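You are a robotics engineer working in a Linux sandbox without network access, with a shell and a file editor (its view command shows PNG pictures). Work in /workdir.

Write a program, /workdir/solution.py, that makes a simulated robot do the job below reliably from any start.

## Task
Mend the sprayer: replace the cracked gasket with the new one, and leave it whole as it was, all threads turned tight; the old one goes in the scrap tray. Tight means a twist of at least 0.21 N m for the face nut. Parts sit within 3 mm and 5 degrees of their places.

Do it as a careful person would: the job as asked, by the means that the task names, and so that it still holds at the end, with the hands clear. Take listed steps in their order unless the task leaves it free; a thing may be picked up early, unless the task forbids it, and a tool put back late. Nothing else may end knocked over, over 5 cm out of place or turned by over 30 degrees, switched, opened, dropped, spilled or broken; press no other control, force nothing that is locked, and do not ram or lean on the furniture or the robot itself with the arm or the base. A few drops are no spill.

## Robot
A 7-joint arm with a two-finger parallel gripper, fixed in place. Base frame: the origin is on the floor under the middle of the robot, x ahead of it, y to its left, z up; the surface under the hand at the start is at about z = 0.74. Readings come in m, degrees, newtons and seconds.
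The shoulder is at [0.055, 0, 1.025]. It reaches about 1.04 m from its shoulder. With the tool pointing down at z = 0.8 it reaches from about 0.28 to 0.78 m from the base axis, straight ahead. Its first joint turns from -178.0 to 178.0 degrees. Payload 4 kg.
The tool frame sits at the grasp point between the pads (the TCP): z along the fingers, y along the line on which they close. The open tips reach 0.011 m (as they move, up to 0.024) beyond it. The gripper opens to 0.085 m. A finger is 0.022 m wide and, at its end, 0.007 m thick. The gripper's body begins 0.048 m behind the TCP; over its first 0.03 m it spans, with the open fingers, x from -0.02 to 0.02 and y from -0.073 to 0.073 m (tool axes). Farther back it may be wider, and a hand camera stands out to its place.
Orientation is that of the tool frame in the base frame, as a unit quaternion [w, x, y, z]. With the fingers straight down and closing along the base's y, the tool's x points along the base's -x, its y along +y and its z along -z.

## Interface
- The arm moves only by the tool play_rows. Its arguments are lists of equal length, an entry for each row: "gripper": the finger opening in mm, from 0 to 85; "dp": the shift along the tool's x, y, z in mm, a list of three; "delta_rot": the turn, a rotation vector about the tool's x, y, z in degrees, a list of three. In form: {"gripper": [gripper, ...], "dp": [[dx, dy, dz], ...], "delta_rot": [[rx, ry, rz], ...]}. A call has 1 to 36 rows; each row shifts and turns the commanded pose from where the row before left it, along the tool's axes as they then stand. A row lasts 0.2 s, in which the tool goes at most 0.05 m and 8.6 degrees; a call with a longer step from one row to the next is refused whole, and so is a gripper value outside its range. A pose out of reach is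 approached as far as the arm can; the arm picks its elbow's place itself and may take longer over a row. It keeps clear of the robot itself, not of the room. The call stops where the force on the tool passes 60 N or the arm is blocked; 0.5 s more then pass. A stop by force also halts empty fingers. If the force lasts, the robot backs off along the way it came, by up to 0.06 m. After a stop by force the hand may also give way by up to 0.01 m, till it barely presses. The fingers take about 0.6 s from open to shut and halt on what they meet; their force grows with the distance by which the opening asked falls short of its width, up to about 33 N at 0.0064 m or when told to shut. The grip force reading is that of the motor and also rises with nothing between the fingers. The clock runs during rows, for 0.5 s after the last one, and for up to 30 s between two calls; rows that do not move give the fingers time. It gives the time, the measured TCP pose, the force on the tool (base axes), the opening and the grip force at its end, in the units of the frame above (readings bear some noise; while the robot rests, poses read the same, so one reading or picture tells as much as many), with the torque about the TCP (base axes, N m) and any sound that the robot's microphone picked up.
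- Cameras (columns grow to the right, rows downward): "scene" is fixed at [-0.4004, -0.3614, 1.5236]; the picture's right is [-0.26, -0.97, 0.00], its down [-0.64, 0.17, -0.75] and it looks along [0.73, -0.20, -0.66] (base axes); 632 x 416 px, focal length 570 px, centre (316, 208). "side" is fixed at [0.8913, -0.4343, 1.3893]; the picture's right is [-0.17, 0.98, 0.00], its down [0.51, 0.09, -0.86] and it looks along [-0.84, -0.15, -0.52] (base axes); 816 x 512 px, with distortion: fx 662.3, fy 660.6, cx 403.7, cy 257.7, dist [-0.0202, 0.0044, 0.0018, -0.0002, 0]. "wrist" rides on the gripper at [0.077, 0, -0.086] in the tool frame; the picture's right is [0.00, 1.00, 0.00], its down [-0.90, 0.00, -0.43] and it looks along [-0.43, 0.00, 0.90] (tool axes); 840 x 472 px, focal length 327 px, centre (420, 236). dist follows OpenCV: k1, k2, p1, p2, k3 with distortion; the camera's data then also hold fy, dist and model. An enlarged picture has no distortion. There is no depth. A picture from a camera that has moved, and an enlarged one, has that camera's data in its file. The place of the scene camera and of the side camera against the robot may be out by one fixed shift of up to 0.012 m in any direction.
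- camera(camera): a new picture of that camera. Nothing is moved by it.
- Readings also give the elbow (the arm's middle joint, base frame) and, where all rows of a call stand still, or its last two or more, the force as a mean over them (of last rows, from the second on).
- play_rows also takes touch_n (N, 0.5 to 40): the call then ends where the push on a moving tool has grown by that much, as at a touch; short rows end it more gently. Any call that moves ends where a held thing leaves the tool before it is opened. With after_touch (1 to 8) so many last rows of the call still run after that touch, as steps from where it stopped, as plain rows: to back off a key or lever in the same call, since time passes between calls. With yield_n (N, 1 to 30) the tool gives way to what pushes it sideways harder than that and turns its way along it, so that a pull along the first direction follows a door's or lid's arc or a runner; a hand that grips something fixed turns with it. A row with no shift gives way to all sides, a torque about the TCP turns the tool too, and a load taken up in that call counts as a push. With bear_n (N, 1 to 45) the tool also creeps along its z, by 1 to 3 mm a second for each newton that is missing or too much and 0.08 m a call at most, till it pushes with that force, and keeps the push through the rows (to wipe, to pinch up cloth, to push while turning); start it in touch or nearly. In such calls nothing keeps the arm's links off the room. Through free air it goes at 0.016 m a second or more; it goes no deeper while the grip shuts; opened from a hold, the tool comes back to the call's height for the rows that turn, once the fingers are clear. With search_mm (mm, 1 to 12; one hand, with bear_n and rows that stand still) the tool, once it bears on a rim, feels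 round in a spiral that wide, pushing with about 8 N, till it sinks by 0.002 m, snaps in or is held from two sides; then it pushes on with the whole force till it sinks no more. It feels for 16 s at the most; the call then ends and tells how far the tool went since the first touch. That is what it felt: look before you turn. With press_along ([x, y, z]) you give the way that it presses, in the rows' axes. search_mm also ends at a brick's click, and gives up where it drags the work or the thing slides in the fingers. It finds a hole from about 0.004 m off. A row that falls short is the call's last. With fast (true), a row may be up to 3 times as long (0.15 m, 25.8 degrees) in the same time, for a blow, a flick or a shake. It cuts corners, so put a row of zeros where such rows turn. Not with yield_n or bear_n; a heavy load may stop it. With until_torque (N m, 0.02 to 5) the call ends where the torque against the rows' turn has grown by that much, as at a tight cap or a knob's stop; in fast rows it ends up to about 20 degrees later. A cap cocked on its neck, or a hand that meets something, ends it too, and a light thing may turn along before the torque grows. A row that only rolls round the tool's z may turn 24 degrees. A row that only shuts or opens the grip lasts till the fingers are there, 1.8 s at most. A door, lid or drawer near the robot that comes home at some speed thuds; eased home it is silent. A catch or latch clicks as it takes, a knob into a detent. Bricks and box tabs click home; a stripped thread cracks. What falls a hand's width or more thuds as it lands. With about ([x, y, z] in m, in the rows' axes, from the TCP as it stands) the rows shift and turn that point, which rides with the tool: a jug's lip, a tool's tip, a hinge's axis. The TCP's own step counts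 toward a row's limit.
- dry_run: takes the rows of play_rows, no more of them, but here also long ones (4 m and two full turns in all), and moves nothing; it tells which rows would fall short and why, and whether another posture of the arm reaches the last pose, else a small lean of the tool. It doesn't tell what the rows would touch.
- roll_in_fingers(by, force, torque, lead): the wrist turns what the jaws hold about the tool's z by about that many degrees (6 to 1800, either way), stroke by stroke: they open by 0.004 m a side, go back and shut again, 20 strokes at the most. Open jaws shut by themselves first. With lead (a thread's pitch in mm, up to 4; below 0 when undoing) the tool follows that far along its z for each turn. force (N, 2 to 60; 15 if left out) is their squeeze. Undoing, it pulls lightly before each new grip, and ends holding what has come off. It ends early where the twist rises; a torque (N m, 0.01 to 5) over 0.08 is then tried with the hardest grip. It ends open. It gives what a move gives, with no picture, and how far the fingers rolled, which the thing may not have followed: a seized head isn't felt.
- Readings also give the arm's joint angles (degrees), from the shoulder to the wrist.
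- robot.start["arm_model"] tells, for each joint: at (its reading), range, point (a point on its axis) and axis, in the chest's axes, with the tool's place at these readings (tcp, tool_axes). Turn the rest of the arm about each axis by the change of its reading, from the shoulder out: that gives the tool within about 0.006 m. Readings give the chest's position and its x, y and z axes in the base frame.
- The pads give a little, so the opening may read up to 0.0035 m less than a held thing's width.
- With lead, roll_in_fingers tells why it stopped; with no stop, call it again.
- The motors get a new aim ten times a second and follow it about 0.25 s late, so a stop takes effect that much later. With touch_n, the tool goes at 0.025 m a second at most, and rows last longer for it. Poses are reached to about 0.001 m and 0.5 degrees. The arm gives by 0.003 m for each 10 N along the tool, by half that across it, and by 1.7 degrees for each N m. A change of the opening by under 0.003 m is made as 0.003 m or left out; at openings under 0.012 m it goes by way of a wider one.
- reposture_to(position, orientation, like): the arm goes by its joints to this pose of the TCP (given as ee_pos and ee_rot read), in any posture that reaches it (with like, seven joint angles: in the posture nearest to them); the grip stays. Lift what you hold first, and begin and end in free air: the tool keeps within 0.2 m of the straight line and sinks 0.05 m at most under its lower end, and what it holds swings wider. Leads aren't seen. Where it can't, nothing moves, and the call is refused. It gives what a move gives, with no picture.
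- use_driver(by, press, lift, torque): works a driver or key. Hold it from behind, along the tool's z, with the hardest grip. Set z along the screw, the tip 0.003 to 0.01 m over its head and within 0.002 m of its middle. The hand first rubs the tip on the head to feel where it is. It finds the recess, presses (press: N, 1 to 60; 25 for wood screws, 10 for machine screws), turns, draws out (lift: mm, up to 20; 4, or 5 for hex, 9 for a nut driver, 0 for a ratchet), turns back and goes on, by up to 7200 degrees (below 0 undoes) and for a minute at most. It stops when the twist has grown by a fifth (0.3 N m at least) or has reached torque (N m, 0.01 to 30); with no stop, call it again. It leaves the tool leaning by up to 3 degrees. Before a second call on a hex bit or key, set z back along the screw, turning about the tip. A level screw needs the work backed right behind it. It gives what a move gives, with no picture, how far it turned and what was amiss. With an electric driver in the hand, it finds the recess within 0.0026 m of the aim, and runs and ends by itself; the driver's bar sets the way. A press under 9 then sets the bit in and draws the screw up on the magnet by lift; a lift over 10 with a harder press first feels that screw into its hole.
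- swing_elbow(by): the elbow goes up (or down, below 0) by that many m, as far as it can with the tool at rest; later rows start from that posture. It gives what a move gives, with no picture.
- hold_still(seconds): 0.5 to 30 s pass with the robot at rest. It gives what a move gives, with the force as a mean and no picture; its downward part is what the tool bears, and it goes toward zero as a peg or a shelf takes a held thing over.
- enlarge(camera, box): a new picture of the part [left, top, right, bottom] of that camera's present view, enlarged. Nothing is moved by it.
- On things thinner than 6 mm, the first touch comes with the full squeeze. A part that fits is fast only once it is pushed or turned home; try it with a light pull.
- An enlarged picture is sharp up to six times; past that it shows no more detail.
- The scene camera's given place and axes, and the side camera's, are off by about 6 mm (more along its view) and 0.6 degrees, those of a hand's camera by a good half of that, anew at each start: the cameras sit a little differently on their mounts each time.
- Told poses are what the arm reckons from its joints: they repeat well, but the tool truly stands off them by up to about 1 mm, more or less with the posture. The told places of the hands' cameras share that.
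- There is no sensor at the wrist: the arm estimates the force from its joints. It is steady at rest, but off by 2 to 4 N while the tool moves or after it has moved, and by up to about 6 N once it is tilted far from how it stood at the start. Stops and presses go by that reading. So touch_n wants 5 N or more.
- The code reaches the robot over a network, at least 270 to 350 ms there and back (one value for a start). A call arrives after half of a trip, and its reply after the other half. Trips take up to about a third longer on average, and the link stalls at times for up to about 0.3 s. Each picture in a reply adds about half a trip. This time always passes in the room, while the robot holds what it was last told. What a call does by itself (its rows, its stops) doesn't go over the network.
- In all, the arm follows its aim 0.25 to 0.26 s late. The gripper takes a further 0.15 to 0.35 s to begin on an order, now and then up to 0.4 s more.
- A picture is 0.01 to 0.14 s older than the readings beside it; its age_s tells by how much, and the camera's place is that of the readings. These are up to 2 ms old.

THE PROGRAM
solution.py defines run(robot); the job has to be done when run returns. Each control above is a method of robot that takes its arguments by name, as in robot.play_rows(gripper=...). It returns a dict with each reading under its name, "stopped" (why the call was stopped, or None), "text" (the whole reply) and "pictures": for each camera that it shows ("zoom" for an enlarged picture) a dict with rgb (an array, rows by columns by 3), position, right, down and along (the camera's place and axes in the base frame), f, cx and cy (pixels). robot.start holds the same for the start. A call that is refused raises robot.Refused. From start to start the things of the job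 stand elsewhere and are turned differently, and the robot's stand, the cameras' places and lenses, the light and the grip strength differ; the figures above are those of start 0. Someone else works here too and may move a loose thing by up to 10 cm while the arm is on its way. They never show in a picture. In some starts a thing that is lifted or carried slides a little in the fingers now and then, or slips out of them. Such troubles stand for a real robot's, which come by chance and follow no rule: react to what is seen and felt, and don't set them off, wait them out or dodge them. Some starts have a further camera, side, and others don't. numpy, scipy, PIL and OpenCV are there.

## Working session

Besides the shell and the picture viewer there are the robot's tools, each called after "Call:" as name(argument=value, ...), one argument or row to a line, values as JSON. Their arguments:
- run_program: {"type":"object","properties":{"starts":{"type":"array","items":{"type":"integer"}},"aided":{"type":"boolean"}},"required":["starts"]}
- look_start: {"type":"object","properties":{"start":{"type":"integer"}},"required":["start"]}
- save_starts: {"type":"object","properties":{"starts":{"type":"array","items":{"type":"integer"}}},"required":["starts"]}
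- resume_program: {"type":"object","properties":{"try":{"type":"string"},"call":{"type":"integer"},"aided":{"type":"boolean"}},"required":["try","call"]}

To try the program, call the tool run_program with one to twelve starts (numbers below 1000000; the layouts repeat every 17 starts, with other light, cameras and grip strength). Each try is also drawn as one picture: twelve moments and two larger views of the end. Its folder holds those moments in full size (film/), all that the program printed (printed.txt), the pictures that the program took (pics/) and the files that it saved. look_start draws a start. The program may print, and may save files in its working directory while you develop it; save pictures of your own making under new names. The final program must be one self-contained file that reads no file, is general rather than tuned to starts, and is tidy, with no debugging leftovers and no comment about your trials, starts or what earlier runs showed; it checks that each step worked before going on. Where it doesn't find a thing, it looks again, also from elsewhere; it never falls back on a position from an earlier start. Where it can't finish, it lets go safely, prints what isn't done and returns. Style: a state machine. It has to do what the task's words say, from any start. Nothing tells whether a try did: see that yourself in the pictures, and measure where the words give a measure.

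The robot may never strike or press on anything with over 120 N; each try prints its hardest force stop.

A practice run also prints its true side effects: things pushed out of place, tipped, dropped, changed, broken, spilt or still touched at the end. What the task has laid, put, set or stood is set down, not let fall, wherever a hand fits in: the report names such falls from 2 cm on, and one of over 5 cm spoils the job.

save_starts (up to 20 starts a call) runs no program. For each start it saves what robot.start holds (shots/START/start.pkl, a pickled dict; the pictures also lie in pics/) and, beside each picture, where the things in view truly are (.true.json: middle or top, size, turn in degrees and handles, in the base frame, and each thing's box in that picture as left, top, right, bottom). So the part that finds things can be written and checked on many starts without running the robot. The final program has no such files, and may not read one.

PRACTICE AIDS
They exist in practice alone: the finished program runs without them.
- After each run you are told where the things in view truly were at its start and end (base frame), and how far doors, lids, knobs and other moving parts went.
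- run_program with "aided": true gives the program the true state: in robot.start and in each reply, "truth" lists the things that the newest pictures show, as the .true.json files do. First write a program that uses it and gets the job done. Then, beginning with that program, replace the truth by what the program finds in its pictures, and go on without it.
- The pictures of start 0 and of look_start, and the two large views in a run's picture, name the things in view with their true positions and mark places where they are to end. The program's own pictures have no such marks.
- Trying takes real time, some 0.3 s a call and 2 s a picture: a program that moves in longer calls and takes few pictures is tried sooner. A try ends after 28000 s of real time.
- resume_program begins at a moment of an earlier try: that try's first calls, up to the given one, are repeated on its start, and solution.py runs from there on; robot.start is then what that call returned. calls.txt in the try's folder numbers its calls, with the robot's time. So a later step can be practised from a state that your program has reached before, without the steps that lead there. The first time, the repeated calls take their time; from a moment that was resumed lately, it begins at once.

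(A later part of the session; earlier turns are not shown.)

Call:
run_program(
  starts=[1,2,3,4,5,6,7,8],
  aided=true,
)

```text
start 1: the program ran to its end; ended at 836 s after 296 calls; force stops 0; side effects: none; picture: runs/019_start1/film.png
truly, at the start (base frame, m): new gasket middle [0.096, -0.495, 0.76], turned 157.0 degrees; spray face middle [0.3, -0.615, 0.864], turned -180.0 degrees; face nut middle [0.3, -0.615, 0.878], turned -180.0 degrees; cracked gasket middle [0.3, -0.615, 0.844], turned -180.0 degrees; scrap top [0.058, -0.707, 0.744], turned -163.0 degrees
truly, at the end (base frame, m): new gasket middle [0.3, -0.615, 0.844], turned 173.0 degrees; flow disc middle [0.3, -0.615, 0.852], turned 170.0 degrees; spray face middle [0.3, -0.614, 0.864], turned 179.0 degrees; face nut middle [0.3, -0.615, 0.878], turned -174.0 degrees; cracked gasket middle [0.058, -0.708, 0.748], turned 159.0 degrees; scrap top [0.058, -0.708, 0.744], turned -163.0 degrees; scrap tray middle [0.058, -0.708, 0.752], turned -163.0 degrees; gasket peg middle [0.096, -0.495, 0.753], turned 157.0 degrees; leaflet middle [0.272, -0.935, 0.873], turned 177.0 degrees
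PICK: the flow disc is no longer there
TIGHTEN: the nut bears 0.39 N m
Done: the sprayer is mended.

start 2: the program ran to its end; ended at 824 s after 288 calls; force stops 0; side effects: none; picture: runs/019_start2/film.png
truly, at the start (base frame, m): new gasket middle [0.043, -0.556, 0.76], turned 168.0 degrees; flow disc middle [0.25, -0.615, 0.852], turned -180.0 degrees; spray face middle [0.25, -0.615, 0.864], turned -180.0 degrees; face nut middle [0.25, -0.615, 0.878], turned -180.0 degrees; cracked gasket middle [0.25, -0.615, 0.844], turned -180.0 degrees; scrap top [0.015, -0.722, 0.744], turned 175.0 degrees
truly, at the end (base frame, m): new gasket middle [0.25, -0.616, 0.844], turned -175.0 degrees; flow disc middle [0.25, -0.616, 0.852], turned 178.0 degrees; spray face middle [0.25, -0.616, 0.864], turned 178.0 degrees; face nut middle [0.25, -0.615, 0.878], turned -178.0 degrees; cracked gasket middle [0.016, -0.723, 0.748], turned 160.0 degrees; scrap top [0.015, -0.722, 0.744], turned 175.0 degrees; scrap tray middle [0.015, -0.722, 0.752], turned 175.0 degrees; gasket peg middle [0.043, -0.556, 0.753], turned 168.0 degrees; leaflet middle [0.337, -0.864, 0.873], turned 172.0 degrees
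TIGHTEN: the nut bears 0.64 N m
Done: the sprayer is mended.

start 3: the program ran to its end; ended at 1413 s after 681 calls; force stops 0; side effects: none; picture: runs/019_start3/film.png
truly, at the start (base frame, m): new gasket middle [0.267, -0.503, 0.76], turned -176.0 degrees; flow disc middle [0.35, -0.615, 0.852], turned -180.0 degrees; spray face middle [0.35, -0.615, 0.864], turned -180.0 degrees; face nut middle [0.35, -0.615, 0.878], turned -180.0 degrees; cracked gasket middle [0.35, -0.615, 0.844], turned -180.0 degrees; scrap top [0.179, -0.649, 0.744], turned 163.0 degrees
truly, at the end (base frame, m): new gasket middle [0.351, -0.615, 0.844], turned -176.0 degrees; spray face middle [0.35, -0.616, 0.864], turned 174.0 degrees; face nut middle [0.35, -0.615, 0.878], turned 166.0 degrees; cracked gasket middle [0.179, -0.649, 0.748], turned 166.0 degrees; scrap top [0.179, -0.649, 0.744], turned 163.0 degrees; scrap tray middle [0.179, -0.649, 0.752], turned 163.0 degrees; leaflet middle [0.273, -0.883, 0.873], turned -175.0 degrees; gasket peg middle [0.267, -0.503, 0.753], turned -176.0 degrees
TIGHTEN: the nut bears 0.21 N m
TIGHTEN: the nut bears -0.12 N m
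TIGHTEN: the nut bears -0.30 N m
TIGHTEN: the nut bears -0.31 N m
TIGHTEN: the nut bears -0.22 N m
TIGHTEN: the nut bears 0.27 N m
Done: the sprayer is mended.

start 4: the program ran to its end; ended at 1511 s after 670 calls; force stops 0; side effects: none; picture: runs/019_start4/film.png
truly, at the start (base frame, m): new gasket middle [0.186, -0.565, 0.76], turned 160.0 degrees; flow disc middle [0.35, -0.615, 0.852], turned -180.0 degrees; spray face middle [0.35, -0.615, 0.864], turned -180.0 degrees; face nut middle [0.35, -0.615, 0.878], turned -180.0 degrees; cracked gasket middle [0.35, -0.615, 0.844], turned -180.0 degrees; scrap top [0.081, -0.702, 0.744], turned -178.0 degrees
truly, at the end (base frame, m): new gasket middle [0.35, -0.616, 0.844], turned 169.0 degrees; flow disc middle [0.35, -0.615, 0.852], turned 175.0 degrees; spray face middle [0.35, -0.616, 0.864], turned 173.0 degrees; face nut middle [0.35, -0.615, 0.878], turned 163.0 degrees; cracked gasket middle [0.08, -0.703, 0.748], turned 161.0 degrees; scrap top [0.081, -0.702, 0.744], turned -178.0 degrees; scrap tray middle [0.081, -0.702, 0.752], turned -178.0 degrees; gasket peg middle [0.186, -0.565, 0.753], turned 160.0 degrees; leaflet middle [0.247, -0.901, 0.873], turned 176.0 degrees
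UNSCREW: the nut has not come off: 
TIGHTEN: the nut bears -0.14 N m
TIGHTEN: the nut bears -0.18 N m
TIGHTEN: the nut bears -0.20 N m
TIGHTEN: the nut bears -0.37 N m
TIGHTEN: the nut bears -0.23 N m
TIGHTEN: the nut bears 0.32 N m
Done: the sprayer is mended.

start 5: the program ran to its end; ended at 817 s after 268 calls; force stops 0; side effects: none; picture: runs/019_start5/film.png
truly, at the start (base frame, m): new gasket middle [0.323, -0.481, 0.76], turned -115.0 degrees; flow disc middle [0.505, -0.506, 0.852], turned -135.0 degrees; spray face middle [0.505, -0.506, 0.864], turned -135.0 degrees; face nut middle [0.505, -0.506, 0.878], turned -135.0 degrees; cracked gasket middle [0.505, -0.506, 0.844], turned -135.0 degrees; scrap top [0.366, -0.69, 0.744], turned -109.0 degrees; gasket peg middle [0.323, -0.481, 0.753], turned -115.0 degrees
truly, at the end (base frame, m): new gasket middle [0.506, -0.506, 0.844], turned -103.0 degrees; flow disc middle [0.506, -0.506, 0.852], turned -137.0 degrees; spray face middle [0.506, -0.505, 0.864], turned -136.0 degrees; face nut middle [0.505, -0.506, 0.878], turned -124.0 degrees; cracked gasket middle [0.367, -0.69, 0.748], turned -152.0 degrees; scrap top [0.366, -0.69, 0.744], turned -109.0 degrees; scrap tray middle [0.366, -0.69, 0.752], turned -109.0 degrees; leaflet middle [0.598, -0.788, 0.873], turned -136.0 degrees; gasket peg middle [0.323, -0.481, 0.753], turned -115.0 degrees
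TIGHTEN: the nut bears 0.39 N m
Done: the sprayer is mended.

start 6: the program ran to its end; ended at 994 s after 306 calls; force stops 0; side effects: none; picture: runs/019_start6/film.png
truly, at the start (base frame, m): new gasket middle [0.032, -0.564, 0.76], turned -163.0 degrees; flow disc middle [0.3, -0.615, 0.852], turned -180.0 degrees; spray face middle [0.3, -0.615, 0.864], turned -180.0 degrees; face nut middle [0.3, -0.615, 0.878], turned -180.0 degrees; cracked gasket middle [0.3, -0.615, 0.844], turned -180.0 degrees; scrap top [0.07, -0.695, 0.744], turned 180.0 degrees
truly, at the end (base frame, m): new gasket middle [0.3, -0.615, 0.844], turned -140.0 degrees; flow disc middle [0.3, -0.615, 0.852], turned 179.0 degrees; spray face middle [0.3, -0.616, 0.864], turned 163.0 degrees; face nut middle [0.3, -0.615, 0.878], turned 8.0 degrees; cracked gasket middle [0.071, -0.696, 0.748], turned 160.0 degrees; scrap top [0.07, -0.695, 0.744], turned 180.0 degrees; scrap tray middle [0.07, -0.695, 0.752], turned 180.0 degrees; gasket peg middle [0.032, -0.564, 0.753], turned -163.0 degrees; leaflet middle [0.323, -0.873, 0.873], turned 177.0 degrees
UNSCREW: the nut has not come off: 
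FIT: the face nut slipped out of the fingers
TIGHTEN: the nut bears 0.40 N m
Done: the sprayer is mended.

start 7: the program ran to its end; ended at 954 s after 278 calls; force stops 0; side effects: none; picture: runs/019_start7/film.png
truly, at the start (base frame, m): new gasket middle [0.13, -0.492, 0.76], turned 176.0 degrees; flow disc middle [0.2, -0.615, 0.852], turned -180.0 degrees; spray face middle [0.2, -0.615, 0.864], turned -180.0 degrees; face nut middle [0.2, -0.615, 0.878], turned -180.0 degrees; cracked gasket middle [0.2, -0.615, 0.844], turned -180.0 degrees; scrap top [-0.019, -0.642, 0.744], turned -173.0 degrees
truly, at the end (base frame, m): new gasket middle [0.2, -0.615, 0.844], turned 180.0 degrees; flow disc middle [0.2, -0.614, 0.852], turned 179.0 degrees; spray face middle [0.199, -0.615, 0.864], turned 179.0 degrees; face nut middle [0.2, -0.615, 0.878], turned -8.0 degrees; cracked gasket middle [-0.02, -0.642, 0.748], turned 160.0 degrees; scrap top [-0.019, -0.643, 0.744], turned -173.0 degrees; scrap tray middle [-0.019, -0.643, 0.752], turned -173.0 degrees; gasket peg middle [0.13, -0.492, 0.753], turned 176.0 degrees; leaflet middle [0.111, -0.903, 0.873], turned -178.0 degrees
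UNSCREW: the nut has not come off: 
TIGHTEN: the nut bears 0.45 N m
Done: the sprayer is mended.

start 8: the program ran to its end; ended at 815 s after 279 calls; force stops 0; side effects: none; picture: runs/019_start8/film.png
truly, at the start (base frame, m): new gasket middle [0.121, -0.527, 0.76], turned -165.0 degrees; flow disc middle [0.3, -0.615, 0.852], turned -180.0 degrees; spray face middle [0.3, -0.615, 0.864], turned -180.0 degrees; face nut middle [0.3, -0.615, 0.878], turned -180.0 degrees; cracked gasket middle [0.3, -0.615, 0.844], turned -180.0 degrees; scrap top [0.034, -0.69, 0.744], turned 164.0 degrees; gasket peg middle [0.121, -0.527, 0.753], turned -165.0 degrees
truly, at the end (base frame, m): new gasket middle [0.301, -0.615, 0.844], turned -151.0 degrees; flow disc middle [0.3, -0.615, 0.852], turned 178.0 degrees; spray face middle [0.301, -0.615, 0.864], turned 178.0 degrees; face nut middle [0.3, -0.615, 0.878], turned 14.0 degrees; cracked gasket middle [0.033, -0.69, 0.748], turned 157.0 degrees; scrap top [0.034, -0.69, 0.744], turned 164.0 degrees; scrap tray middle [0.034, -0.69, 0.752], turned 164.0 degrees; gasket peg middle [0.121, -0.527, 0.753], turned -165.0 degrees; leaflet middle [0.424, -0.81, 0.873], turned -171.0 degrees
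TIGHTEN: the nut bears 0.28 N m
Done: the sprayer is mended.
```

```bash
cd /workdir; ls; ls runs | tail -20; wc -l dev/*.py; cat dev/build.sh; cat dev/p1_model.py
```

```text
dev
pics
runs
shots
solution.py
start0
009_start2
009_start3
009_start5
010_start0
011_start0
012_start0
013_start0
014_start0
015_start0
016_start0
017_start0
018_start0
019_start1
019_start2
019_start3
019_start4
019_start5
019_start6
019_start7
019_start8
   59 dev/base.py
   38 dev/base2.py
   28 dev/bt.py
   41 dev/cal_test.py
   32 dev/colstat.py
   19 dev/data.py
   14 dev/e1.py
    7 dev/e2.py
   33 dev/e3.py
   23 dev/e4.py
   20 dev/e5.py
    9 dev/e6.py
   18 dev/e7.py
   88 dev/e8.py
   25 dev/geo.py
   60 dev/harness.py
    3 dev/m1.py
   10 dev/m2.py
   15 dev/m3.py
    8 dev/m4.py
   11 dev/mont.py
   28 dev/ov.py
  208 dev/p1_model.py
  215 dev/p2_vision.py
  117 dev/p3_bench.py
  184 dev/p4_robot.py
  499 dev/p5_job.py
   15 dev/vis0.py
   36 dev/vt.py
   25 dev/x1.py
   30 dev/x2.py
 1918 total
#!/bin/bash
cd /workdir/dev; cat p1_model.py p2_vision.py p3_bench.py p4_robot.py p5_job.py "$@" > ../solution.py; python -c "import ast;ast.parse(open('../solution.py').read())"; python -m pyflakes ../solution.py 2>/dev/null | head; wc -l ../solution.py
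"""Mend the sprayer: replace its cracked gasket and screw it together again.

The sprayer is a head with an upright stem that carries, from below, a gasket, a flow disc, a spray
face and a nut. A state machine takes the stack off, puts the cracked gasket into the scrap tray,
builds the stack again on the new gasket and tightens the nut. Everything is located with the wrist
camera, which is calibrated on the sprayer first. Lengths are in metres, angles in degrees.
"""
from collections import Counter
from enum import Enum, auto
from itertools import product
from typing import NamedTuple

import cv2
import numpy as np
from scipy.optimize import least_squares
from scipy.spatial.transform import Rotation

# ---------------------------------------------------------------------------------------------
# The things of the job
# ---------------------------------------------------------------------------------------------


class Colour(NamedTuple):
    """Logarithms of red/green, blue/green and brightness, all relative to the bench's wood."""
    tint: tuple
    spread: tuple
    light: tuple = (-9.0, 9.0)
    glare: float = 0.0   # how much a washed-out pixel counts as this colour


WOOD = Colour((0.0, 0.0), (0.12, 0.16), (-1.2, 0.6))
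BRASS = Colour((0.05, -0.56), (0.22, 0.28), glare=0.5)
BLUE = Colour((-0.55, 0.82), (0.32, 0.38))
RED = Colour((0.83, 0.07), (0.32, 0.32))
YELLOW = Colour((0.12, -1.12), (0.3, 0.66))
STEEL = Colour((-0.15, 0.26), (0.19, 0.17), (-0.65, 9.0))
GREY = Colour((-0.13, 0.22), (0.15, 0.15), (-1.6, -0.15))


class Part(NamedTuple):
    """A flat ring that goes on the stem."""
    name: str
    radius: float
    thick: float
    side: float      # how far down from the top it keeps its full radius
    seat: float      # height of its underside above the head
    circles: tuple   # radii of the further edges on its top, the hole first
    band: tuple      # radii between which the top has the part's colour
    colour: Colour


OLD = Part("cracked gasket", 0.026, 0.008, 0.008, 0.0, (0.01035,), (0.013, 0.024), GREY)
NEW = Part("new gasket", 0.026, 0.008, 0.008, 0.0, (0.01035,), (0.013, 0.024), RED)
DISC = Part("flow disc", 0.0236, 0.009, 0.009, 0.008, (0.0046,), (0.007, 0.0215), STEEL)
FACE = Part("spray face", 0.029, 0.014, 0.014, 0.017, (0.0046, 0.0245), (0.0257, 0.028), BLUE)
NUT = Part("face nut", 0.015, 0.015, 0.011, 0.031, (0.00425,), (0.006, 0.0135), BRASS)
WORN = (OLD, DISC, FACE, NUT)
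MENDED = (NEW, DISC, FACE, NUT)

BENCH_ABOUT = 0.74          # the bench's height until it has been felt
HEAD_HEIGHT = 0.100         # head above the bench
STEM_HEIGHT = 0.043         # stem's tip above the head
THREAD_LENGTH = 0.0075      # how far the nut travels on its thread
PITCH = 0.00125
TIGHT = 0.21                # N m
TRAY_SIZE = np.array([0.140, 0.110])
TRAY_FLOOR, TRAY_RIM = 0.004, 0.024
SPRAYER_OUTLINE = ((0.068, 0.085), (0.033, 0.115), (0.010, 0.143))   # radius, height: lever, head, stem

# ---------------------------------------------------------------------------------------------
# Geometry
# ---------------------------------------------------------------------------------------------

UP = np.array([0.0, 0.0, 1.0])
SHOULDER = np.array([0.055, 0.0, 1.025])
WRIST_BEHIND = 0.3095       # from the TCP back to the wrist joint
WRIST_REACH = 0.727         # from the shoulder to the wrist joint, the elbow still bent
CAMERA_AT = np.array([0.0768, 0.0, -0.0855])
CAMERA_AXES = np.array([[0.0, -0.9023, -0.4310], [1.0, 0.0, 0.0], [0.0, -0.4310, 0.9023]])


class Pose(NamedTuple):
    """A part's middle and the axis out of its upper side."""
    centre: np.ndarray
    axis: np.ndarray

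    @property
    def tilt(self):
        return angle_between(self.axis, UP)


def unit(vector):
    return vector / np.maximum(np.linalg.norm(vector, axis=-1, keepdims=True), 1e-12)


def wrap(angle):
    return (angle + 180.0) % 360.0 - 180.0


def angle_between(a, b):
    return np.degrees(np.arccos(np.clip(a @ b, -1.0, 1.0)))


def apart(a, b):
    """Distance on the ground plan."""
    return np.linalg.norm(np.asarray(a)[..., :2] - np.asarray(b)[..., :2], axis=-1)


def at_height(point, z):
    return np.array([point[0], point[1], z])


def level(angle):
    """The level unit vector of this heading."""
    return np.array([np.cos(np.radians(angle)), np.sin(np.radians(angle)), 0.0])


def heading(point):
    return np.degrees(np.arctan2(point[1] - SHOULDER[1], point[0] - SHOULDER[0]))


def yaw_of(axes):
    return np.degrees(np.arctan2(axes[1, 0], axes[0, 0]))


def turned(axis, angle):
    return Rotation.from_rotvec(np.asarray(axis) * np.radians(angle)).as_matrix()


def swung(a, b):
    """The shortest rotation from direction a to direction b."""
    return turned(unit(np.cross(a, b)), angle_between(a, b))


def rotation_vector(matrix):
    return Rotation.from_matrix(matrix).as_rotvec(degrees=True)


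def pointing_down(yaw):
    """Tool axes with the fingers straight down and the camera towards this heading."""
    return np.column_stack([level(yaw), np.cross(-UP, level(yaw)), -UP])


def reachable(position, axes):
    return np.linalg.norm(position - WRIST_BEHIND * axes[:, 2] - SHOULDER) <= WRIST_REACH


def leaning_out(position, axes, angle):
    """The axes with the fingers swung away from the robot."""
    return turned(level(heading(position) - 90.0), angle) @ axes


def within_reach(position, axes):
    """The axes, leaning out no more than it takes to reach this position."""
    leans = (leaning_out(position, axes, angle) for angle in range(60))
    return next((lean for lean in leans if reachable(position, lean)), axes)


def finger_reach(gap):
    """How far the tips stand beyond the TCP: the fingers swing on parallel links."""
    return np.sqrt(0.0575 ** 2 - (gap / 2 - 0.0055) ** 2) - 0.0333


def lattice(xs, ys, zs):
    return np.array(list(product(xs, ys, zs)), float)


def steps(half, step):
    """Values from -half to half, with zero among them."""
    count = int(round(half / step))
    return np.arange(-count, count + 1) * step


def finger_points(gap, tip):
    """Outline of the finger on the tool's +y side, with its links."""
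    return np.vstack([
        lattice((-0.011, 0.0, 0.011), (gap / 2, gap / 2 + 0.008), (tip,)),
        lattice((-0.012, 0.012), (gap / 2, gap / 2 + 0.014), (tip - 0.014,)),
        lattice((-0.017, 0.017), (gap / 2, gap / 2 + 0.026), (tip - 0.04,)),
        lattice((-0.02, 0.02), (0.02, 0.073), (-0.048,))])


def hand_points(gap, tip):
    """Outline of the whole hand in the tool frame."""
    finger = finger_points(gap, tip)
    ring = np.array([level(angle) for angle in range(0, 360, 30)])
    return np.vstack([
        finger, finger * [1, -1, 1], 0.043 * ring - 0.08 * UP, 0.052 * ring - 0.15 * UP,
        0.055 * ring - 0.25 * UP, CAMERA_AT + lattice((-0.016, 0.016), (-0.02, 0.02), (0.012, -0.015)),
        lattice((0.085,), (-0.045, 0.0, 0.045), (-0.15,))])


def rim(centre, axis, radius, count):
    """Points round a circle and their outward directions; centre and axis may be arrays of many."""
    axis = np.asarray(axis)
    first = unit(np.cross(axis, [0.6, 0.8, 0.001]))[..., None, :]
    second = np.cross(axis[..., None, :], first)
    angle = np.linspace(0, 2 * np.pi, count, endpoint=False)[:, None]
    outward = np.cos(angle) * first + np.sin(angle) * second
    return np.asarray(centre)[..., None, :] + radius * outward, outward



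# Axes that a part may have when it has come to rest on something, the upright one first.
LEANS = np.array([turned(level(direction), tilt) @ UP
                  for tilt, count in ((0, 1), (9, 6), (18, 12), (28, 16))
                  for direction in np.linspace(0, 360, count, endpoint=False)])
```

```bash
cd /workdir; cat dev/p2_vision.py
```

```text
# ---------------------------------------------------------------------------------------------
# Seeing
# ---------------------------------------------------------------------------------------------


def tints(rgb):
    red, green, blue = np.moveaxis(np.log(cv2.blur(rgb.astype(np.float32), (3, 3)) + 8), -1, 0)
    return np.dstack([red - green, blue - green, (red + green + blue) / 3])


def wood_tint(rgb):
    """The colour of the bench in this picture; it stands for the light and the camera's cast."""
    tint = tints(rgb).reshape(-1, 3)
    woody = np.all((tint > [0.02, -0.75, 4.4]) & (tint < [0.42, -0.15, 9.0]), axis=1)
    return np.median(tint[woody], axis=0) if woody.any() else np.array([0.2, -0.35, 5.1])


class Camera:
    """A pinhole camera; mount is its error (shift, rotation vector) in its own axes."""

    def __init__(self, origin, axes, focal, middle, mount=np.zeros(6)):
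        axes = Rotation.from_matrix(axes).as_matrix()
        self.origin = origin + axes @ mount[:3]
        self.axes = axes @ Rotation.from_rotvec(mount[3:]).as_matrix()
        self.focal, self.middle = focal, np.asarray(middle, float)

    @staticmethod
    def of(picture):
        axes = np.column_stack([picture["right"], picture["down"], picture["along"]])
        return Camera(np.array(picture["position"]), axes, picture["f"], (picture["cx"], picture["cy"]))

    def local(self, points):
        return (points - self.origin) @ self.axes

    def project(self, points):
        """Column and row as array indices; points behind the camera land far outside."""
        local = self.local(points)
        return self.middle - 0.5 + self.focal * local[..., :2] / np.maximum(local[..., 2:], 1e-4)

    def on_plane(self, pixel, z):
        ray = self.axes @ np.append((np.asarray(pixel) + 0.5 - self.middle) / self.focal, 1.0)
        return self.origin + ray * (z - self.origin[2]) / min(ray[2], -1e-6)

    def scale(self, point):
        """Pixels per metre at this point."""
        return self.focal / max(self.local(point)[2], 0.02)


class View(Camera):
    """A picture with its camera."""

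    def __init__(self, picture, wood, mount=np.zeros(6)):
        told = Camera.of(picture)
        super().__init__(told.origin, told.axes, told.focal, told.middle, mount)
        self.tint = tints(picture["rgb"]) - wood
        self.tone = np.log(picture["rgb"].astype(np.float32) + 40)
        self.open = np.ones(self.tint.shape[:2], np.uint8)

    def hide(self, points, margin):
        """Leave out what lies behind the hull of these points."""
        hull = cv2.convexHull(np.clip(self.project(points), -2e4, 2e4).astype(np.int32))
        cv2.fillConvexPoly(self.open, hull, 0)
        cv2.polylines(self.open, [hull], True, 0, max(1, int(2 * margin * self.scale(points[0]))))

    def pick(self, image, pixels):
        """The image's values at these pixels, zero outside."""
        column, row = np.moveaxis(np.rint(np.clip(pixels, -9, 9999)).astype(np.int32), -1, 0)
        height, width = image.shape[:2]
        values = image[np.clip(row, 0, height - 1), np.clip(column, 0, width - 1)]
        values[(column < 0) | (column >= width) | (row < 0) | (row >= height)] = 0
        return values

    def shows(self, points):
        return self.pick(self.open, self.project(points)) > 0

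    def likeness(self, colour):
        """From 0 to 1 for each pixel: how much it has this colour."""
        off = (((self.tint[..., :2] - colour.tint) / colour.spread) ** 2).sum(-1)
        lit = (self.tint[..., 2] > colour.light[0]) & (self.tint[..., 2] < colour.light[1])
        alike = np.maximum(np.exp(-0.5 * off ** 2) * lit, colour.glare * (self.tint[..., 2] > 0.1))
        return (alike * self.open).astype(np.float32)


class Fit(NamedTuple):
    pose: Pose
    edges: float    # share of the part's visible edges that the picture has
    colour: float   # share of its top that has its colour

    @property
    def good(self):
        return self.edges > 0.62 and self.colour > 0.35


def part_edges(view, part, centre, axis, density):
    """Where a part's circular edges fall in the picture: pixels, normals, and which can be seen."""
    top = axis * part.thick / 2
    circles = [(top, part.radius, 4), (top - axis * part.side, part.radius, 4), (top, part.circles[0], 2)]
    circles += [(top, radius, 3) for radius in part.circles[1:]]
    pixels, normals, seen = [], [], []
    for index, (shift, radius, weight) in enumerate(circles):
        points, outward = rim(centre + shift, axis, radius, weight * density)
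        pixel = view.project(points)
        along = unit(np.roll(pixel, -1, -2) - np.roll(pixel, 1, -2))
        facing = (unit(view.origin - points) * outward).sum(-1) > 0.1
        pixels.append(pixel)
        normals.append(along[..., ::-1] * [1, -1])
        seen.append((view.pick(view.open, pixel) > 0) & (facing | (index != 1)))
    return np.concatenate(pixels, -2), np.concatenate(normals, -2), np.concatenate(seen, -1)


def colour_share(view, likeness, part, centre, axis, count):
    top = centre + axis * part.thick / 2
    pixels = view.project(np.concatenate([rim(top, axis, r, count)[0] for r in part.band], -2))
    return view.pick(likeness, pixels).sum(-1) / np.maximum(view.pick(view.open, pixels).sum(-1), count)


def rate_poses(view, likeness, part, centres, axes, spacing):
    """For many poses at once: how well edges and colour agree with the picture, to their spacing."""
    blur = max(0.7, 0.6 * spacing * view.scale(centres.mean(0)))
    down, across = np.gradient(cv2.GaussianBlur(view.tone, (0, 0), blur) * blur, axis=(0, 1))
    tensor = np.dstack([(across * across).sum(-1), (across * down).sum(-1), (down * down).sum(-1)])
    ratings = []
    for first in range(0, len(centres), 2000):
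        centre, axis = centres[first:first + 2000], axes[first:first + 2000]
        pixels, normals, seen = part_edges(view, part, centre, axis, 7)
        x, y = np.moveaxis(normals, -1, 0)
        power = (view.pick(tensor, pixels) * np.stack([x * x, 2 * x * y, y * y], -1)).sum(-1)
        strength = np.sqrt(np.maximum(power, 0))
        edges = (seen * strength / (strength + 0.06)).sum(-1) / np.maximum(seen.sum(-1), 30)
        ratings.append(edges + 0.4 * colour_share(view, likeness, part, centre, axis, 10))
    return np.concatenate(ratings)


def nearest_edges(tone, pixels, normals, reach):
    """Along each normal, how far off the strongest nearby edge lies, and whether there is one."""
    along = steps(reach + 1.5, 0.5)
    line = (pixels[:, None] + normals[:, None] * along[:, None]).astype(np.float32)
    profile = cv2.remap(tone, line[..., 0], line[..., 1], cv2.INTER_LINEAR, None, cv2.BORDER_REPLICATE)
    slope = np.linalg.norm(profile[:, 2:] - profile[:, :-2], axis=2)
    before, here, after, along = slope[:, :-2], slope[:, 1:-1], slope[:, 2:], along[2:-2]
    peaks = here * ((here >= before) & (here >= after))
    best = np.argmax(np.sqrt(peaks) * np.exp(-0.5 * (along / reach) ** 2), axis=1)
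    index = np.arange(len(best)), best
    bend = np.minimum(before[index] - 2 * here[index] + after[index], -1e-6)
    return along[best] + np.clip(0.25 * (before[index] - after[index]) / bend, -0.5, 0.5), peaks[index] > 0.03


def refine_pose(view, likeness, part, pose, tilt_play):
    """Pull a pose onto the picture's edges; tilt_play is how far its axis is expected to be out."""
    tone = cv2.GaussianBlur(view.tone, (0, 0), 0.8)
    scale = view.scale(pose.centre)
    sideways = rim(np.zeros(3), pose.axis, 1.0, 4)[1][:2]

    def posed(x):
        return Pose(pose.centre + x[:3] / 1000, unit(pose.axis + np.radians(x[3:]) @ sideways))

    def misfit(x, found, normals, used):
        off = ((part_edges(view, part, *posed(x), 20)[0] - found) * normals).sum(-1)[used]
        return np.concatenate([off / max(0.7, 0.00015 * scale), np.repeat(x[3:], 9) / tilt_play / 3])

    x = np.zeros(5)
    for reach in (0.0016, 0.0011, 0.0007, 0.0004):
        pixels, normals, seen = part_edges(view, part, *posed(x), 20)
        off, there = nearest_edges(tone, pixels, normals, max(1.5, reach * scale))
        x = least_squares(misfit, x, loss="cauchy", max_nfev=12,
                          args=(pixels + normals * off[:, None], normals, seen & there)).x
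    pixels, normals, seen = part_edges(view, part, *posed(x), 20)
    near = max(1.0, 0.0003 * scale)
    off, there = nearest_edges(tone, pixels, normals, 1.5 * near)
    edges = (seen & there & (np.abs(off) < near)).sum() / max(seen.sum(), 100)
    return Fit(posed(x), edges, colour_share(view, likeness, part, *posed(x), 24))


def fit_part(view, part, centres, axes=(UP,), tilt_play=3.0, spacing=0.001):
    """The part's pose, starting from the best of these centres and axes; None if it is not there."""
    centres, axes = np.repeat(centres, len(axes), axis=0), np.tile(axes, (len(centres), 1))
    likeness = view.likeness(part.colour)
    ratings = rate_poses(view, likeness, part, centres, axes, spacing)
    fits = []
    for _ in range(3):
        best = np.argmax(ratings)
        fits.append(refine_pose(view, likeness, part, Pose(centres[best], axes[best]), tilt_play))
        if fits[-1].good and fits[-1].edges > 0.85:
            break
        ratings[(np.linalg.norm(centres - centres[best], axis=1) < 0.003) & (axes @ axes[best] > 0.99)] = -1
    good = [fit for fit in fits if fit.good]
    return max(good, key=lambda fit: fit.edges).pose if good else None


def around(view, point, sideways, depth, spacing=0.001):
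    """Centres near a point: a level grid, repeated along the line of sight."""
    sight = (view.origin - point) / (view.origin - point)[2]
    grid = lattice(steps(sideways, spacing), steps(sideways, spacing), steps(depth, 4 * spacing))
    return point + grid * [1, 1, 0] + grid[:, 2:] * sight


def solve_mount(pictures, sightings, height):
    """The wrist camera's mounting error, and the true place of a point seen from several sides.

    sightings holds the point in the camera's frame for each picture; its height was felt.
    """
    def misfit(x):
        mount, point = x[:6], np.append(x[6:], height)
        rows = [mount[:3] / 0.004, mount[3:] / np.radians(0.4)]
        for (origin, axes), seen in zip(pictures, sightings):
            off = Camera(origin, axes, 1.0, (0, 0), mount).local(point) - seen
            deep = off @ unit(seen)
            rows += [(off - deep * unit(seen)) / 0.00015, [deep / 0.0006]]
        return np.concatenate(rows)

    start = np.mean([origin + axes @ seen for (origin, axes), seen in zip(pictures, sightings)], axis=0)
    solved = least_squares(misfit, np.r_[np.zeros(6), start[:2]], x_scale=1e-3, loss="soft_l1")
    return solved.x[:6], np.append(solved.x[6:], height), np.sqrt(np.mean(solved.fun[6:] ** 2))
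```

```bash
cd /workdir; cat dev/p3_bench.py dev/p4_robot.py
```

```text
# ---------------------------------------------------------------------------------------------
# The bench
# ---------------------------------------------------------------------------------------------

CELL = 0.003
CELLS = np.dstack(np.meshgrid(steps(0.96, CELL), steps(0.96, CELL), indexing="ij")) + SHOULDER[:2]
RANGE = apart(CELLS, SHOULDER)


def plan_pixels(view, z):
    """Where each cell of the ground plan, raised to this height, falls in the picture."""
    return view.project(np.dstack([CELLS, np.full(RANGE.shape, z)]))


def distance_outside(mask):
    """For each cell of the mask, the distance to the nearest cell outside it."""
    return CELL * cv2.distanceTransform(mask.astype(np.uint8), cv2.DIST_L2, 5)


def sightings(view, part, z, count):
    """The likeliest middles of a part whose top lies near height z, by its colour alone."""
    plan = view.pick(view.likeness(part.colour), plan_pixels(view, z))
    radius = np.hypot(*np.meshgrid(*[steps(part.radius + 0.02, CELL)] * 2))
    band = (radius > part.band[0] - CELL / 2) & (radius < part.band[1] + CELL / 2)
    halo = (radius > part.radius + 0.008) & (radius < part.radius + 0.02)
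    score = cv2.filter2D(plan, -1, band / band.sum() - halo / halo.sum()) * (RANGE > 0.25) * (RANGE < 0.92)
    found = []
    while len(found) < count and score.max() > 0.15:
        found.append(at_height(CELLS.reshape(-1, 2)[score.argmax()], z - part.thick / 2))
        score[apart(CELLS, found[-1]) < part.radius + 0.005] = 0
    return found


class Tray(NamedTuple):
    centre: np.ndarray
    yaw: float   # heading of its long sides

    def margin(self, points):
        """How far these points lie inside the rim; below zero outside."""
        local = (np.asarray(points)[..., :2] - self.centre[:2]) @ turned(UP, self.yaw)[:2, :2]
        return (TRAY_SIZE / 2 - np.abs(local)).min(-1)


def find_tray(view, bench_z):
    """The rectangle of the tray's size that fits the yellow in the picture best, or None."""
    yellow = np.where(view.likeness(YELLOW) > 0.3, 1.0, -1.0) * view.open
    plan = view.pick(yellow.astype(np.float32), plan_pixels(view, bench_z + 0.8 * TRAY_RIM))
    patch = np.dstack(np.meshgrid(*[steps(0.105, CELL)] * 2, indexing="ij"))
    best, tray = 0.6, None
    for yaw in range(0, 180, 5):
        margin = Tray(np.zeros(3), yaw).margin(patch)
        shape = np.sign(margin) * (margin > -0.012)
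        score = cv2.filter2D(plan, -1, shape / np.abs(shape).sum()) * (RANGE < 0.92)
        if score.max() > best:
            centre = at_height(CELLS.reshape(-1, 2)[score.argmax()], bench_z + TRAY_FLOOR)
            best, tray = score.max(), Tray(centre, yaw)
    return tray


class Bench:
    """What is known of the bench: its height, its bare wood and the things that stand on it."""

    def __init__(self):
        self.z = BENCH_ABOUT
        self.bare = np.zeros(RANGE.shape, bool)
        self.stem = None
        self.tray = None

    @property
    def head(self):
        return self.z + HEAD_HEIGHT

    @property
    def tip(self):
        return self.head + STEM_HEIGHT

    def seat(self, part):
        """The middle of a part that sits in its place on the stem."""
        return at_height(self.stem, self.head + part.seat + part.thick / 2)

    def on_stem(self, part, centre):
        return apart(centre, self.stem) < part.circles[0] and centre[2] > self.head

    def update(self, view):
        pixels = plan_pixels(view, self.z)
        seen = (view.pick(view.open, pixels) > 0) & (apart(CELLS, view.origin) < 2 * (view.origin[2] - self.z))
        wood = cv2.medianBlur((view.likeness(WOOD) > 0.35).astype(np.uint8), 5)
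        self.bare[seen] = view.pick(wood, pixels)[seen] > 0

    def free_places(self, gasket):
        """A cost for setting a part down on each cell: near the sprayer, but clear of all things."""
        room, away = distance_outside(self.bare), apart(CELLS, self.stem)
        cost = away + 3 * np.maximum(0.085 - room, 0) + 3 * np.maximum(0.14 - away, 0)
        cost += 2 * np.maximum(RANGE - apart(self.stem, SHOULDER), 0)
        for end in (gasket, self.tray and self.tray.centre):
            if end is not None:
                lane = np.min([apart(CELLS, point) for point in np.linspace(self.stem, end, 6)], axis=0)
                cost += 2 * np.maximum(0.1 - lane, 0)
        return np.where((room > 0.055) & (away > 0.11) & (RANGE > 0.38) & (RANGE < 0.7), cost, np.inf)

    def heights(self, part, centre):
        """A generous outline of all that stands on the bench except this part, cell by cell."""
        in_tray = self.tray.margin(CELLS) if self.tray else np.full(RANGE.shape, -1.0)
        clutter = ~self.bare & (in_tray < 0) & (apart(CELLS, centre) > part.radius + 0.008)
        large = distance_outside(distance_outside(clutter) < 0.08) < 0.08
        height = np.max([0.015 * clutter, TRAY_RIM * (np.abs(in_tray - 0.002) < 0.007),
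                         np.minimum(1.5 * distance_outside(large), 0.3)], axis=0)
        for radius, top in SPRAYER_OUTLINE:
            height = np.maximum(height, top * (apart(CELLS, self.stem) < radius))
        return self.z + height


def cell_of(points):
    index = np.rint((np.asarray(points)[..., :2] - CELLS[0, 0]) / CELL).astype(int)
    return tuple(np.moveaxis(np.clip(index, 0, len(CELLS) - 1), -1, 0))


# ---------------------------------------------------------------------------------------------
# The hand and its camera
# ---------------------------------------------------------------------------------------------

WIDE_OPEN = 0.085
FINGER_ROOM = 0.016     # by how much the open fingers are wider than a part


class Mishap(Exception):
    """A step did not work; the state machine recovers from it."""


class Hand:
    """The arm and the gripper, moved by poses in the base frame."""

    def __init__(self, robot):
        self.robot = robot
        self.opening = WIDE_OPEN
        self.load = None    # the part between the fingers
        self.grip = None    # its pose in the tool frame
        self.bias = np.zeros(3)     # of the position's reading against the camera's steadier one
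        self.note(robot.start)

    def note(self, reply):
        """Take over the readings; returns why the call stopped, if it did."""
        self.position = np.array(reply["ee_pos"]) - self.bias
        self.axes = Rotation.from_quat(np.roll(reply["ee_rot"], -1)).as_matrix()
        self.gap, self.twist, self.wrist = reply["finger_gap"], reply["moment"][2], reply["joint angles"][6]
        stopped = reply["stopped"] or ""
        if self.load and ("left the tool" in stopped or not self.spans(self.load)):
            part, self.load = self.load, None
            raise Mishap(f"the {part.name} slipped out of the fingers")
        return stopped

    def spans(self, part):
        return -0.006 < self.gap - 2 * part.radius < 0.003

    def play(self, shifts, turns, **options):
        return self.note(self.robot.play_rows(
            gripper=[1000 * self.opening] * len(shifts), dp=(1000 * np.array(shifts)).tolist(),
            delta_rot=np.array(turns).tolist(), **options))

    def pause(self, rows=3, **options):
        return self.play(np.zeros((rows, 3)), np.zeros((rows, 3)), **options)

    def fingers(self, opening):
        self.opening = min(opening, WIDE_OPEN)
        self.pause()

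    def turn(self, angle):
        """Turn slowly about the fingers' axis, clockwise from above; returns the twist read then."""
        self.play(np.zeros((3, 3)), np.tile((0.0, 0.0, angle / 3), (3, 1)))
        return self.twist

    def way_to(self, position, axes, step):
        """Rows for a straight move; the hand spins the way that keeps its last joint in range."""
        spin = wrap(yaw_of(axes) - yaw_of(self.axes))
        spin -= 360 * round((self.wrist + spin - wrap(heading(position) - heading(self.position))) / 360)
        rest = rotation_vector(turned(UP, -spin) @ axes @ self.axes.T)
        shift = position - self.position
        count = int(max(np.linalg.norm(shift) / step, (abs(spin) + np.linalg.norm(rest)) / 8)) + 1
        way = [turned(UP, spin * t) @ turned(rest, t) @ self.axes for t in np.linspace(0, 1, count + 1)]
        return ([shift @ now / count for now in way[:-1]],
                [rotation_vector(now.T @ then) for now, then in zip(way, way[1:])])

    def move(self, position, axes=None, step=None, touch=None):
        """Go straight to a pose. With touch (N), stop at a contact and tell whether there was one."""
        axes = within_reach(position, self.axes if axes is None else axes)
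        shifts, turns = self.way_to(position, axes, step or (0.025 if self.load else 0.04))
        for first in range(0, len(shifts), 36):
            stopped = self.play(shifts[first:first + 36], turns[first:first + 36],
                                **({"touch_n": touch} if touch else {}))
            if stopped and touch:
                return True
            if stopped:
                raise Mishap(f"the arm was stopped: {stopped}")
        if not touch and np.linalg.norm(self.position - position) > 0.008:
            raise Mishap("the arm fell short of its aim")
        return False

    def sink(self, depth, touch=6):
        """Creep straight down until something is felt; tells whether it was."""
        return self.move(self.position - depth * UP, step=0.002, touch=touch)

    def travel(self, position, axes, safe_z):
        """Rise to a safe height, go across, and come down."""
        if apart(position, self.position) > 0.012 or angle_between(axes[:, 0], self.axes[:, 0]) > 12:
            if self.position[2] < safe_z - 0.003:
                self.move(at_height(self.position, safe_z))
            if position[2] < safe_z:
                self.move(at_height(position, safe_z), axes)
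        self.move(position, axes)

    def grasp(self, part):
        self.fingers(0.0)
        if not self.spans(part):
            raise Mishap(f"the fingers did not close on the {part.name}")
        self.load = part

    def release(self, part):
        self.load = None
        self.fingers(2 * part.radius + FINGER_ROOM - 0.002)

    def roll(self, by, **options):
        """Turn the nut stroke by stroke, following its thread; returns why it stopped."""
        self.load = None
        stopped = self.note(self.robot.roll_in_fingers(by=by, lead=1000 * PITCH * np.sign(by), **options))
        self.opening = 0.0 if "still held" in stopped else self.gap
        return stopped

    def held_pose(self):
        return Pose(self.position + self.axes @ self.grip.centre, self.axes @ self.grip.axis)


class Eye:
    """The wrist camera."""

    def __init__(self, robot, hand):
        self.robot, self.hand = robot, hand
        self.mount = np.zeros(6)
        self.wood = None
        picture = robot.start["pictures"]["wrist"]
        self.focal, self.middle = picture["f"], (picture["cx"], picture["cy"])
        self.size = np.array(picture["rgb"].shape[1::-1])

    def view(self, picture):
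        """The picture without the fingers. Its pose is steadier than the hand's own reading."""
        hand, told = self.hand, Camera.of(picture)
        hand.axes = Rotation.from_matrix(told.axes @ CAMERA_AXES.T).as_matrix()
        position = told.origin - hand.axes @ CAMERA_AT
        hand.bias, hand.position = hand.bias + 0.2 * (hand.position - position), position
        if self.wood is None:
            self.wood = wood_tint(picture["rgb"])
        view = View(picture, self.wood, self.mount)
        finger = finger_points(hand.gap, finger_reach(hand.gap))
        for side in (1, -1):
            view.hide(hand.position + finger * [1, side, 1] @ hand.axes.T, 0.001)
        return view

    def overview(self):
        view = self.view(self.robot.camera(camera="wrist")["pictures"]["wrist"])
        if self.hand.load:
            (centre, axis), part = self.hand.held_pose(), self.hand.load
            ends = centre + np.outer((0.5, -0.5), axis * part.thick)
            view.hide(rim(ends, np.tile(axis, (2, 1)), part.radius, 16)[0].reshape(-1, 3), 0.005)
        return view

    def close_up(self, point, half=0.042):
        """An enlarged view round a point; None if the camera does not have it in its field."""
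        hand = self.hand
        camera = Camera(hand.position + hand.axes @ CAMERA_AT, hand.axes @ CAMERA_AXES,
                        self.focal, self.middle, self.mount)
        pixel, reach = camera.project(point), half * camera.scale(point)
        if np.any(pixel < 5) or np.any(pixel > self.size - 5):
            return None
        box = np.clip([pixel - reach, pixel + reach], 0, self.size).astype(int)
        return self.view(self.robot.enlarge(camera="wrist", box=box.ravel().tolist())["pictures"]["zoom"])

    def check(self, part, pose, play=0.005):
        """The part's exact pose if it is about where it is expected, else None."""
        view = self.close_up(pose.centre)
        return view and fit_part(view, part, around(view, pose.centre, play, 0.004), (pose.axis,))

    def search(self, part, centre):
        """The part's pose from a rough sighting, however it leans; None if it is something else."""
        view = self.close_up(centre, 0.055)
        return view and (fit_part(view, part, around(view, centre, 0.009, 0.02))
                         or fit_part(view, part, around(view, centre, 0.012, 0.016, 0.002), LEANS, 20, 0.002))

    def check_grip(self):
        """Measure how the load sits in the fingers, where it may have slid; tells whether it was seen."""
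        hand = self.hand
        centre, axis = hand.held_pose()
        view = self.close_up(centre)
        for play, swing in ((0.003, 6), (0.016, 45)):
            centres = centre + lattice(steps(play, 0.001), (0.0,), steps(play, 0.001)) @ hand.axes.T
            axes = [turned(hand.axes[:, 1], angle) @ axis for angle in steps(swing, 3)]
            pose = fit_part(view, hand.load, centres, axes, 8)
            if pose:
                hand.grip = Pose((pose.centre - hand.position) @ hand.axes, pose.axis @ hand.axes)
                return True
        return False
```

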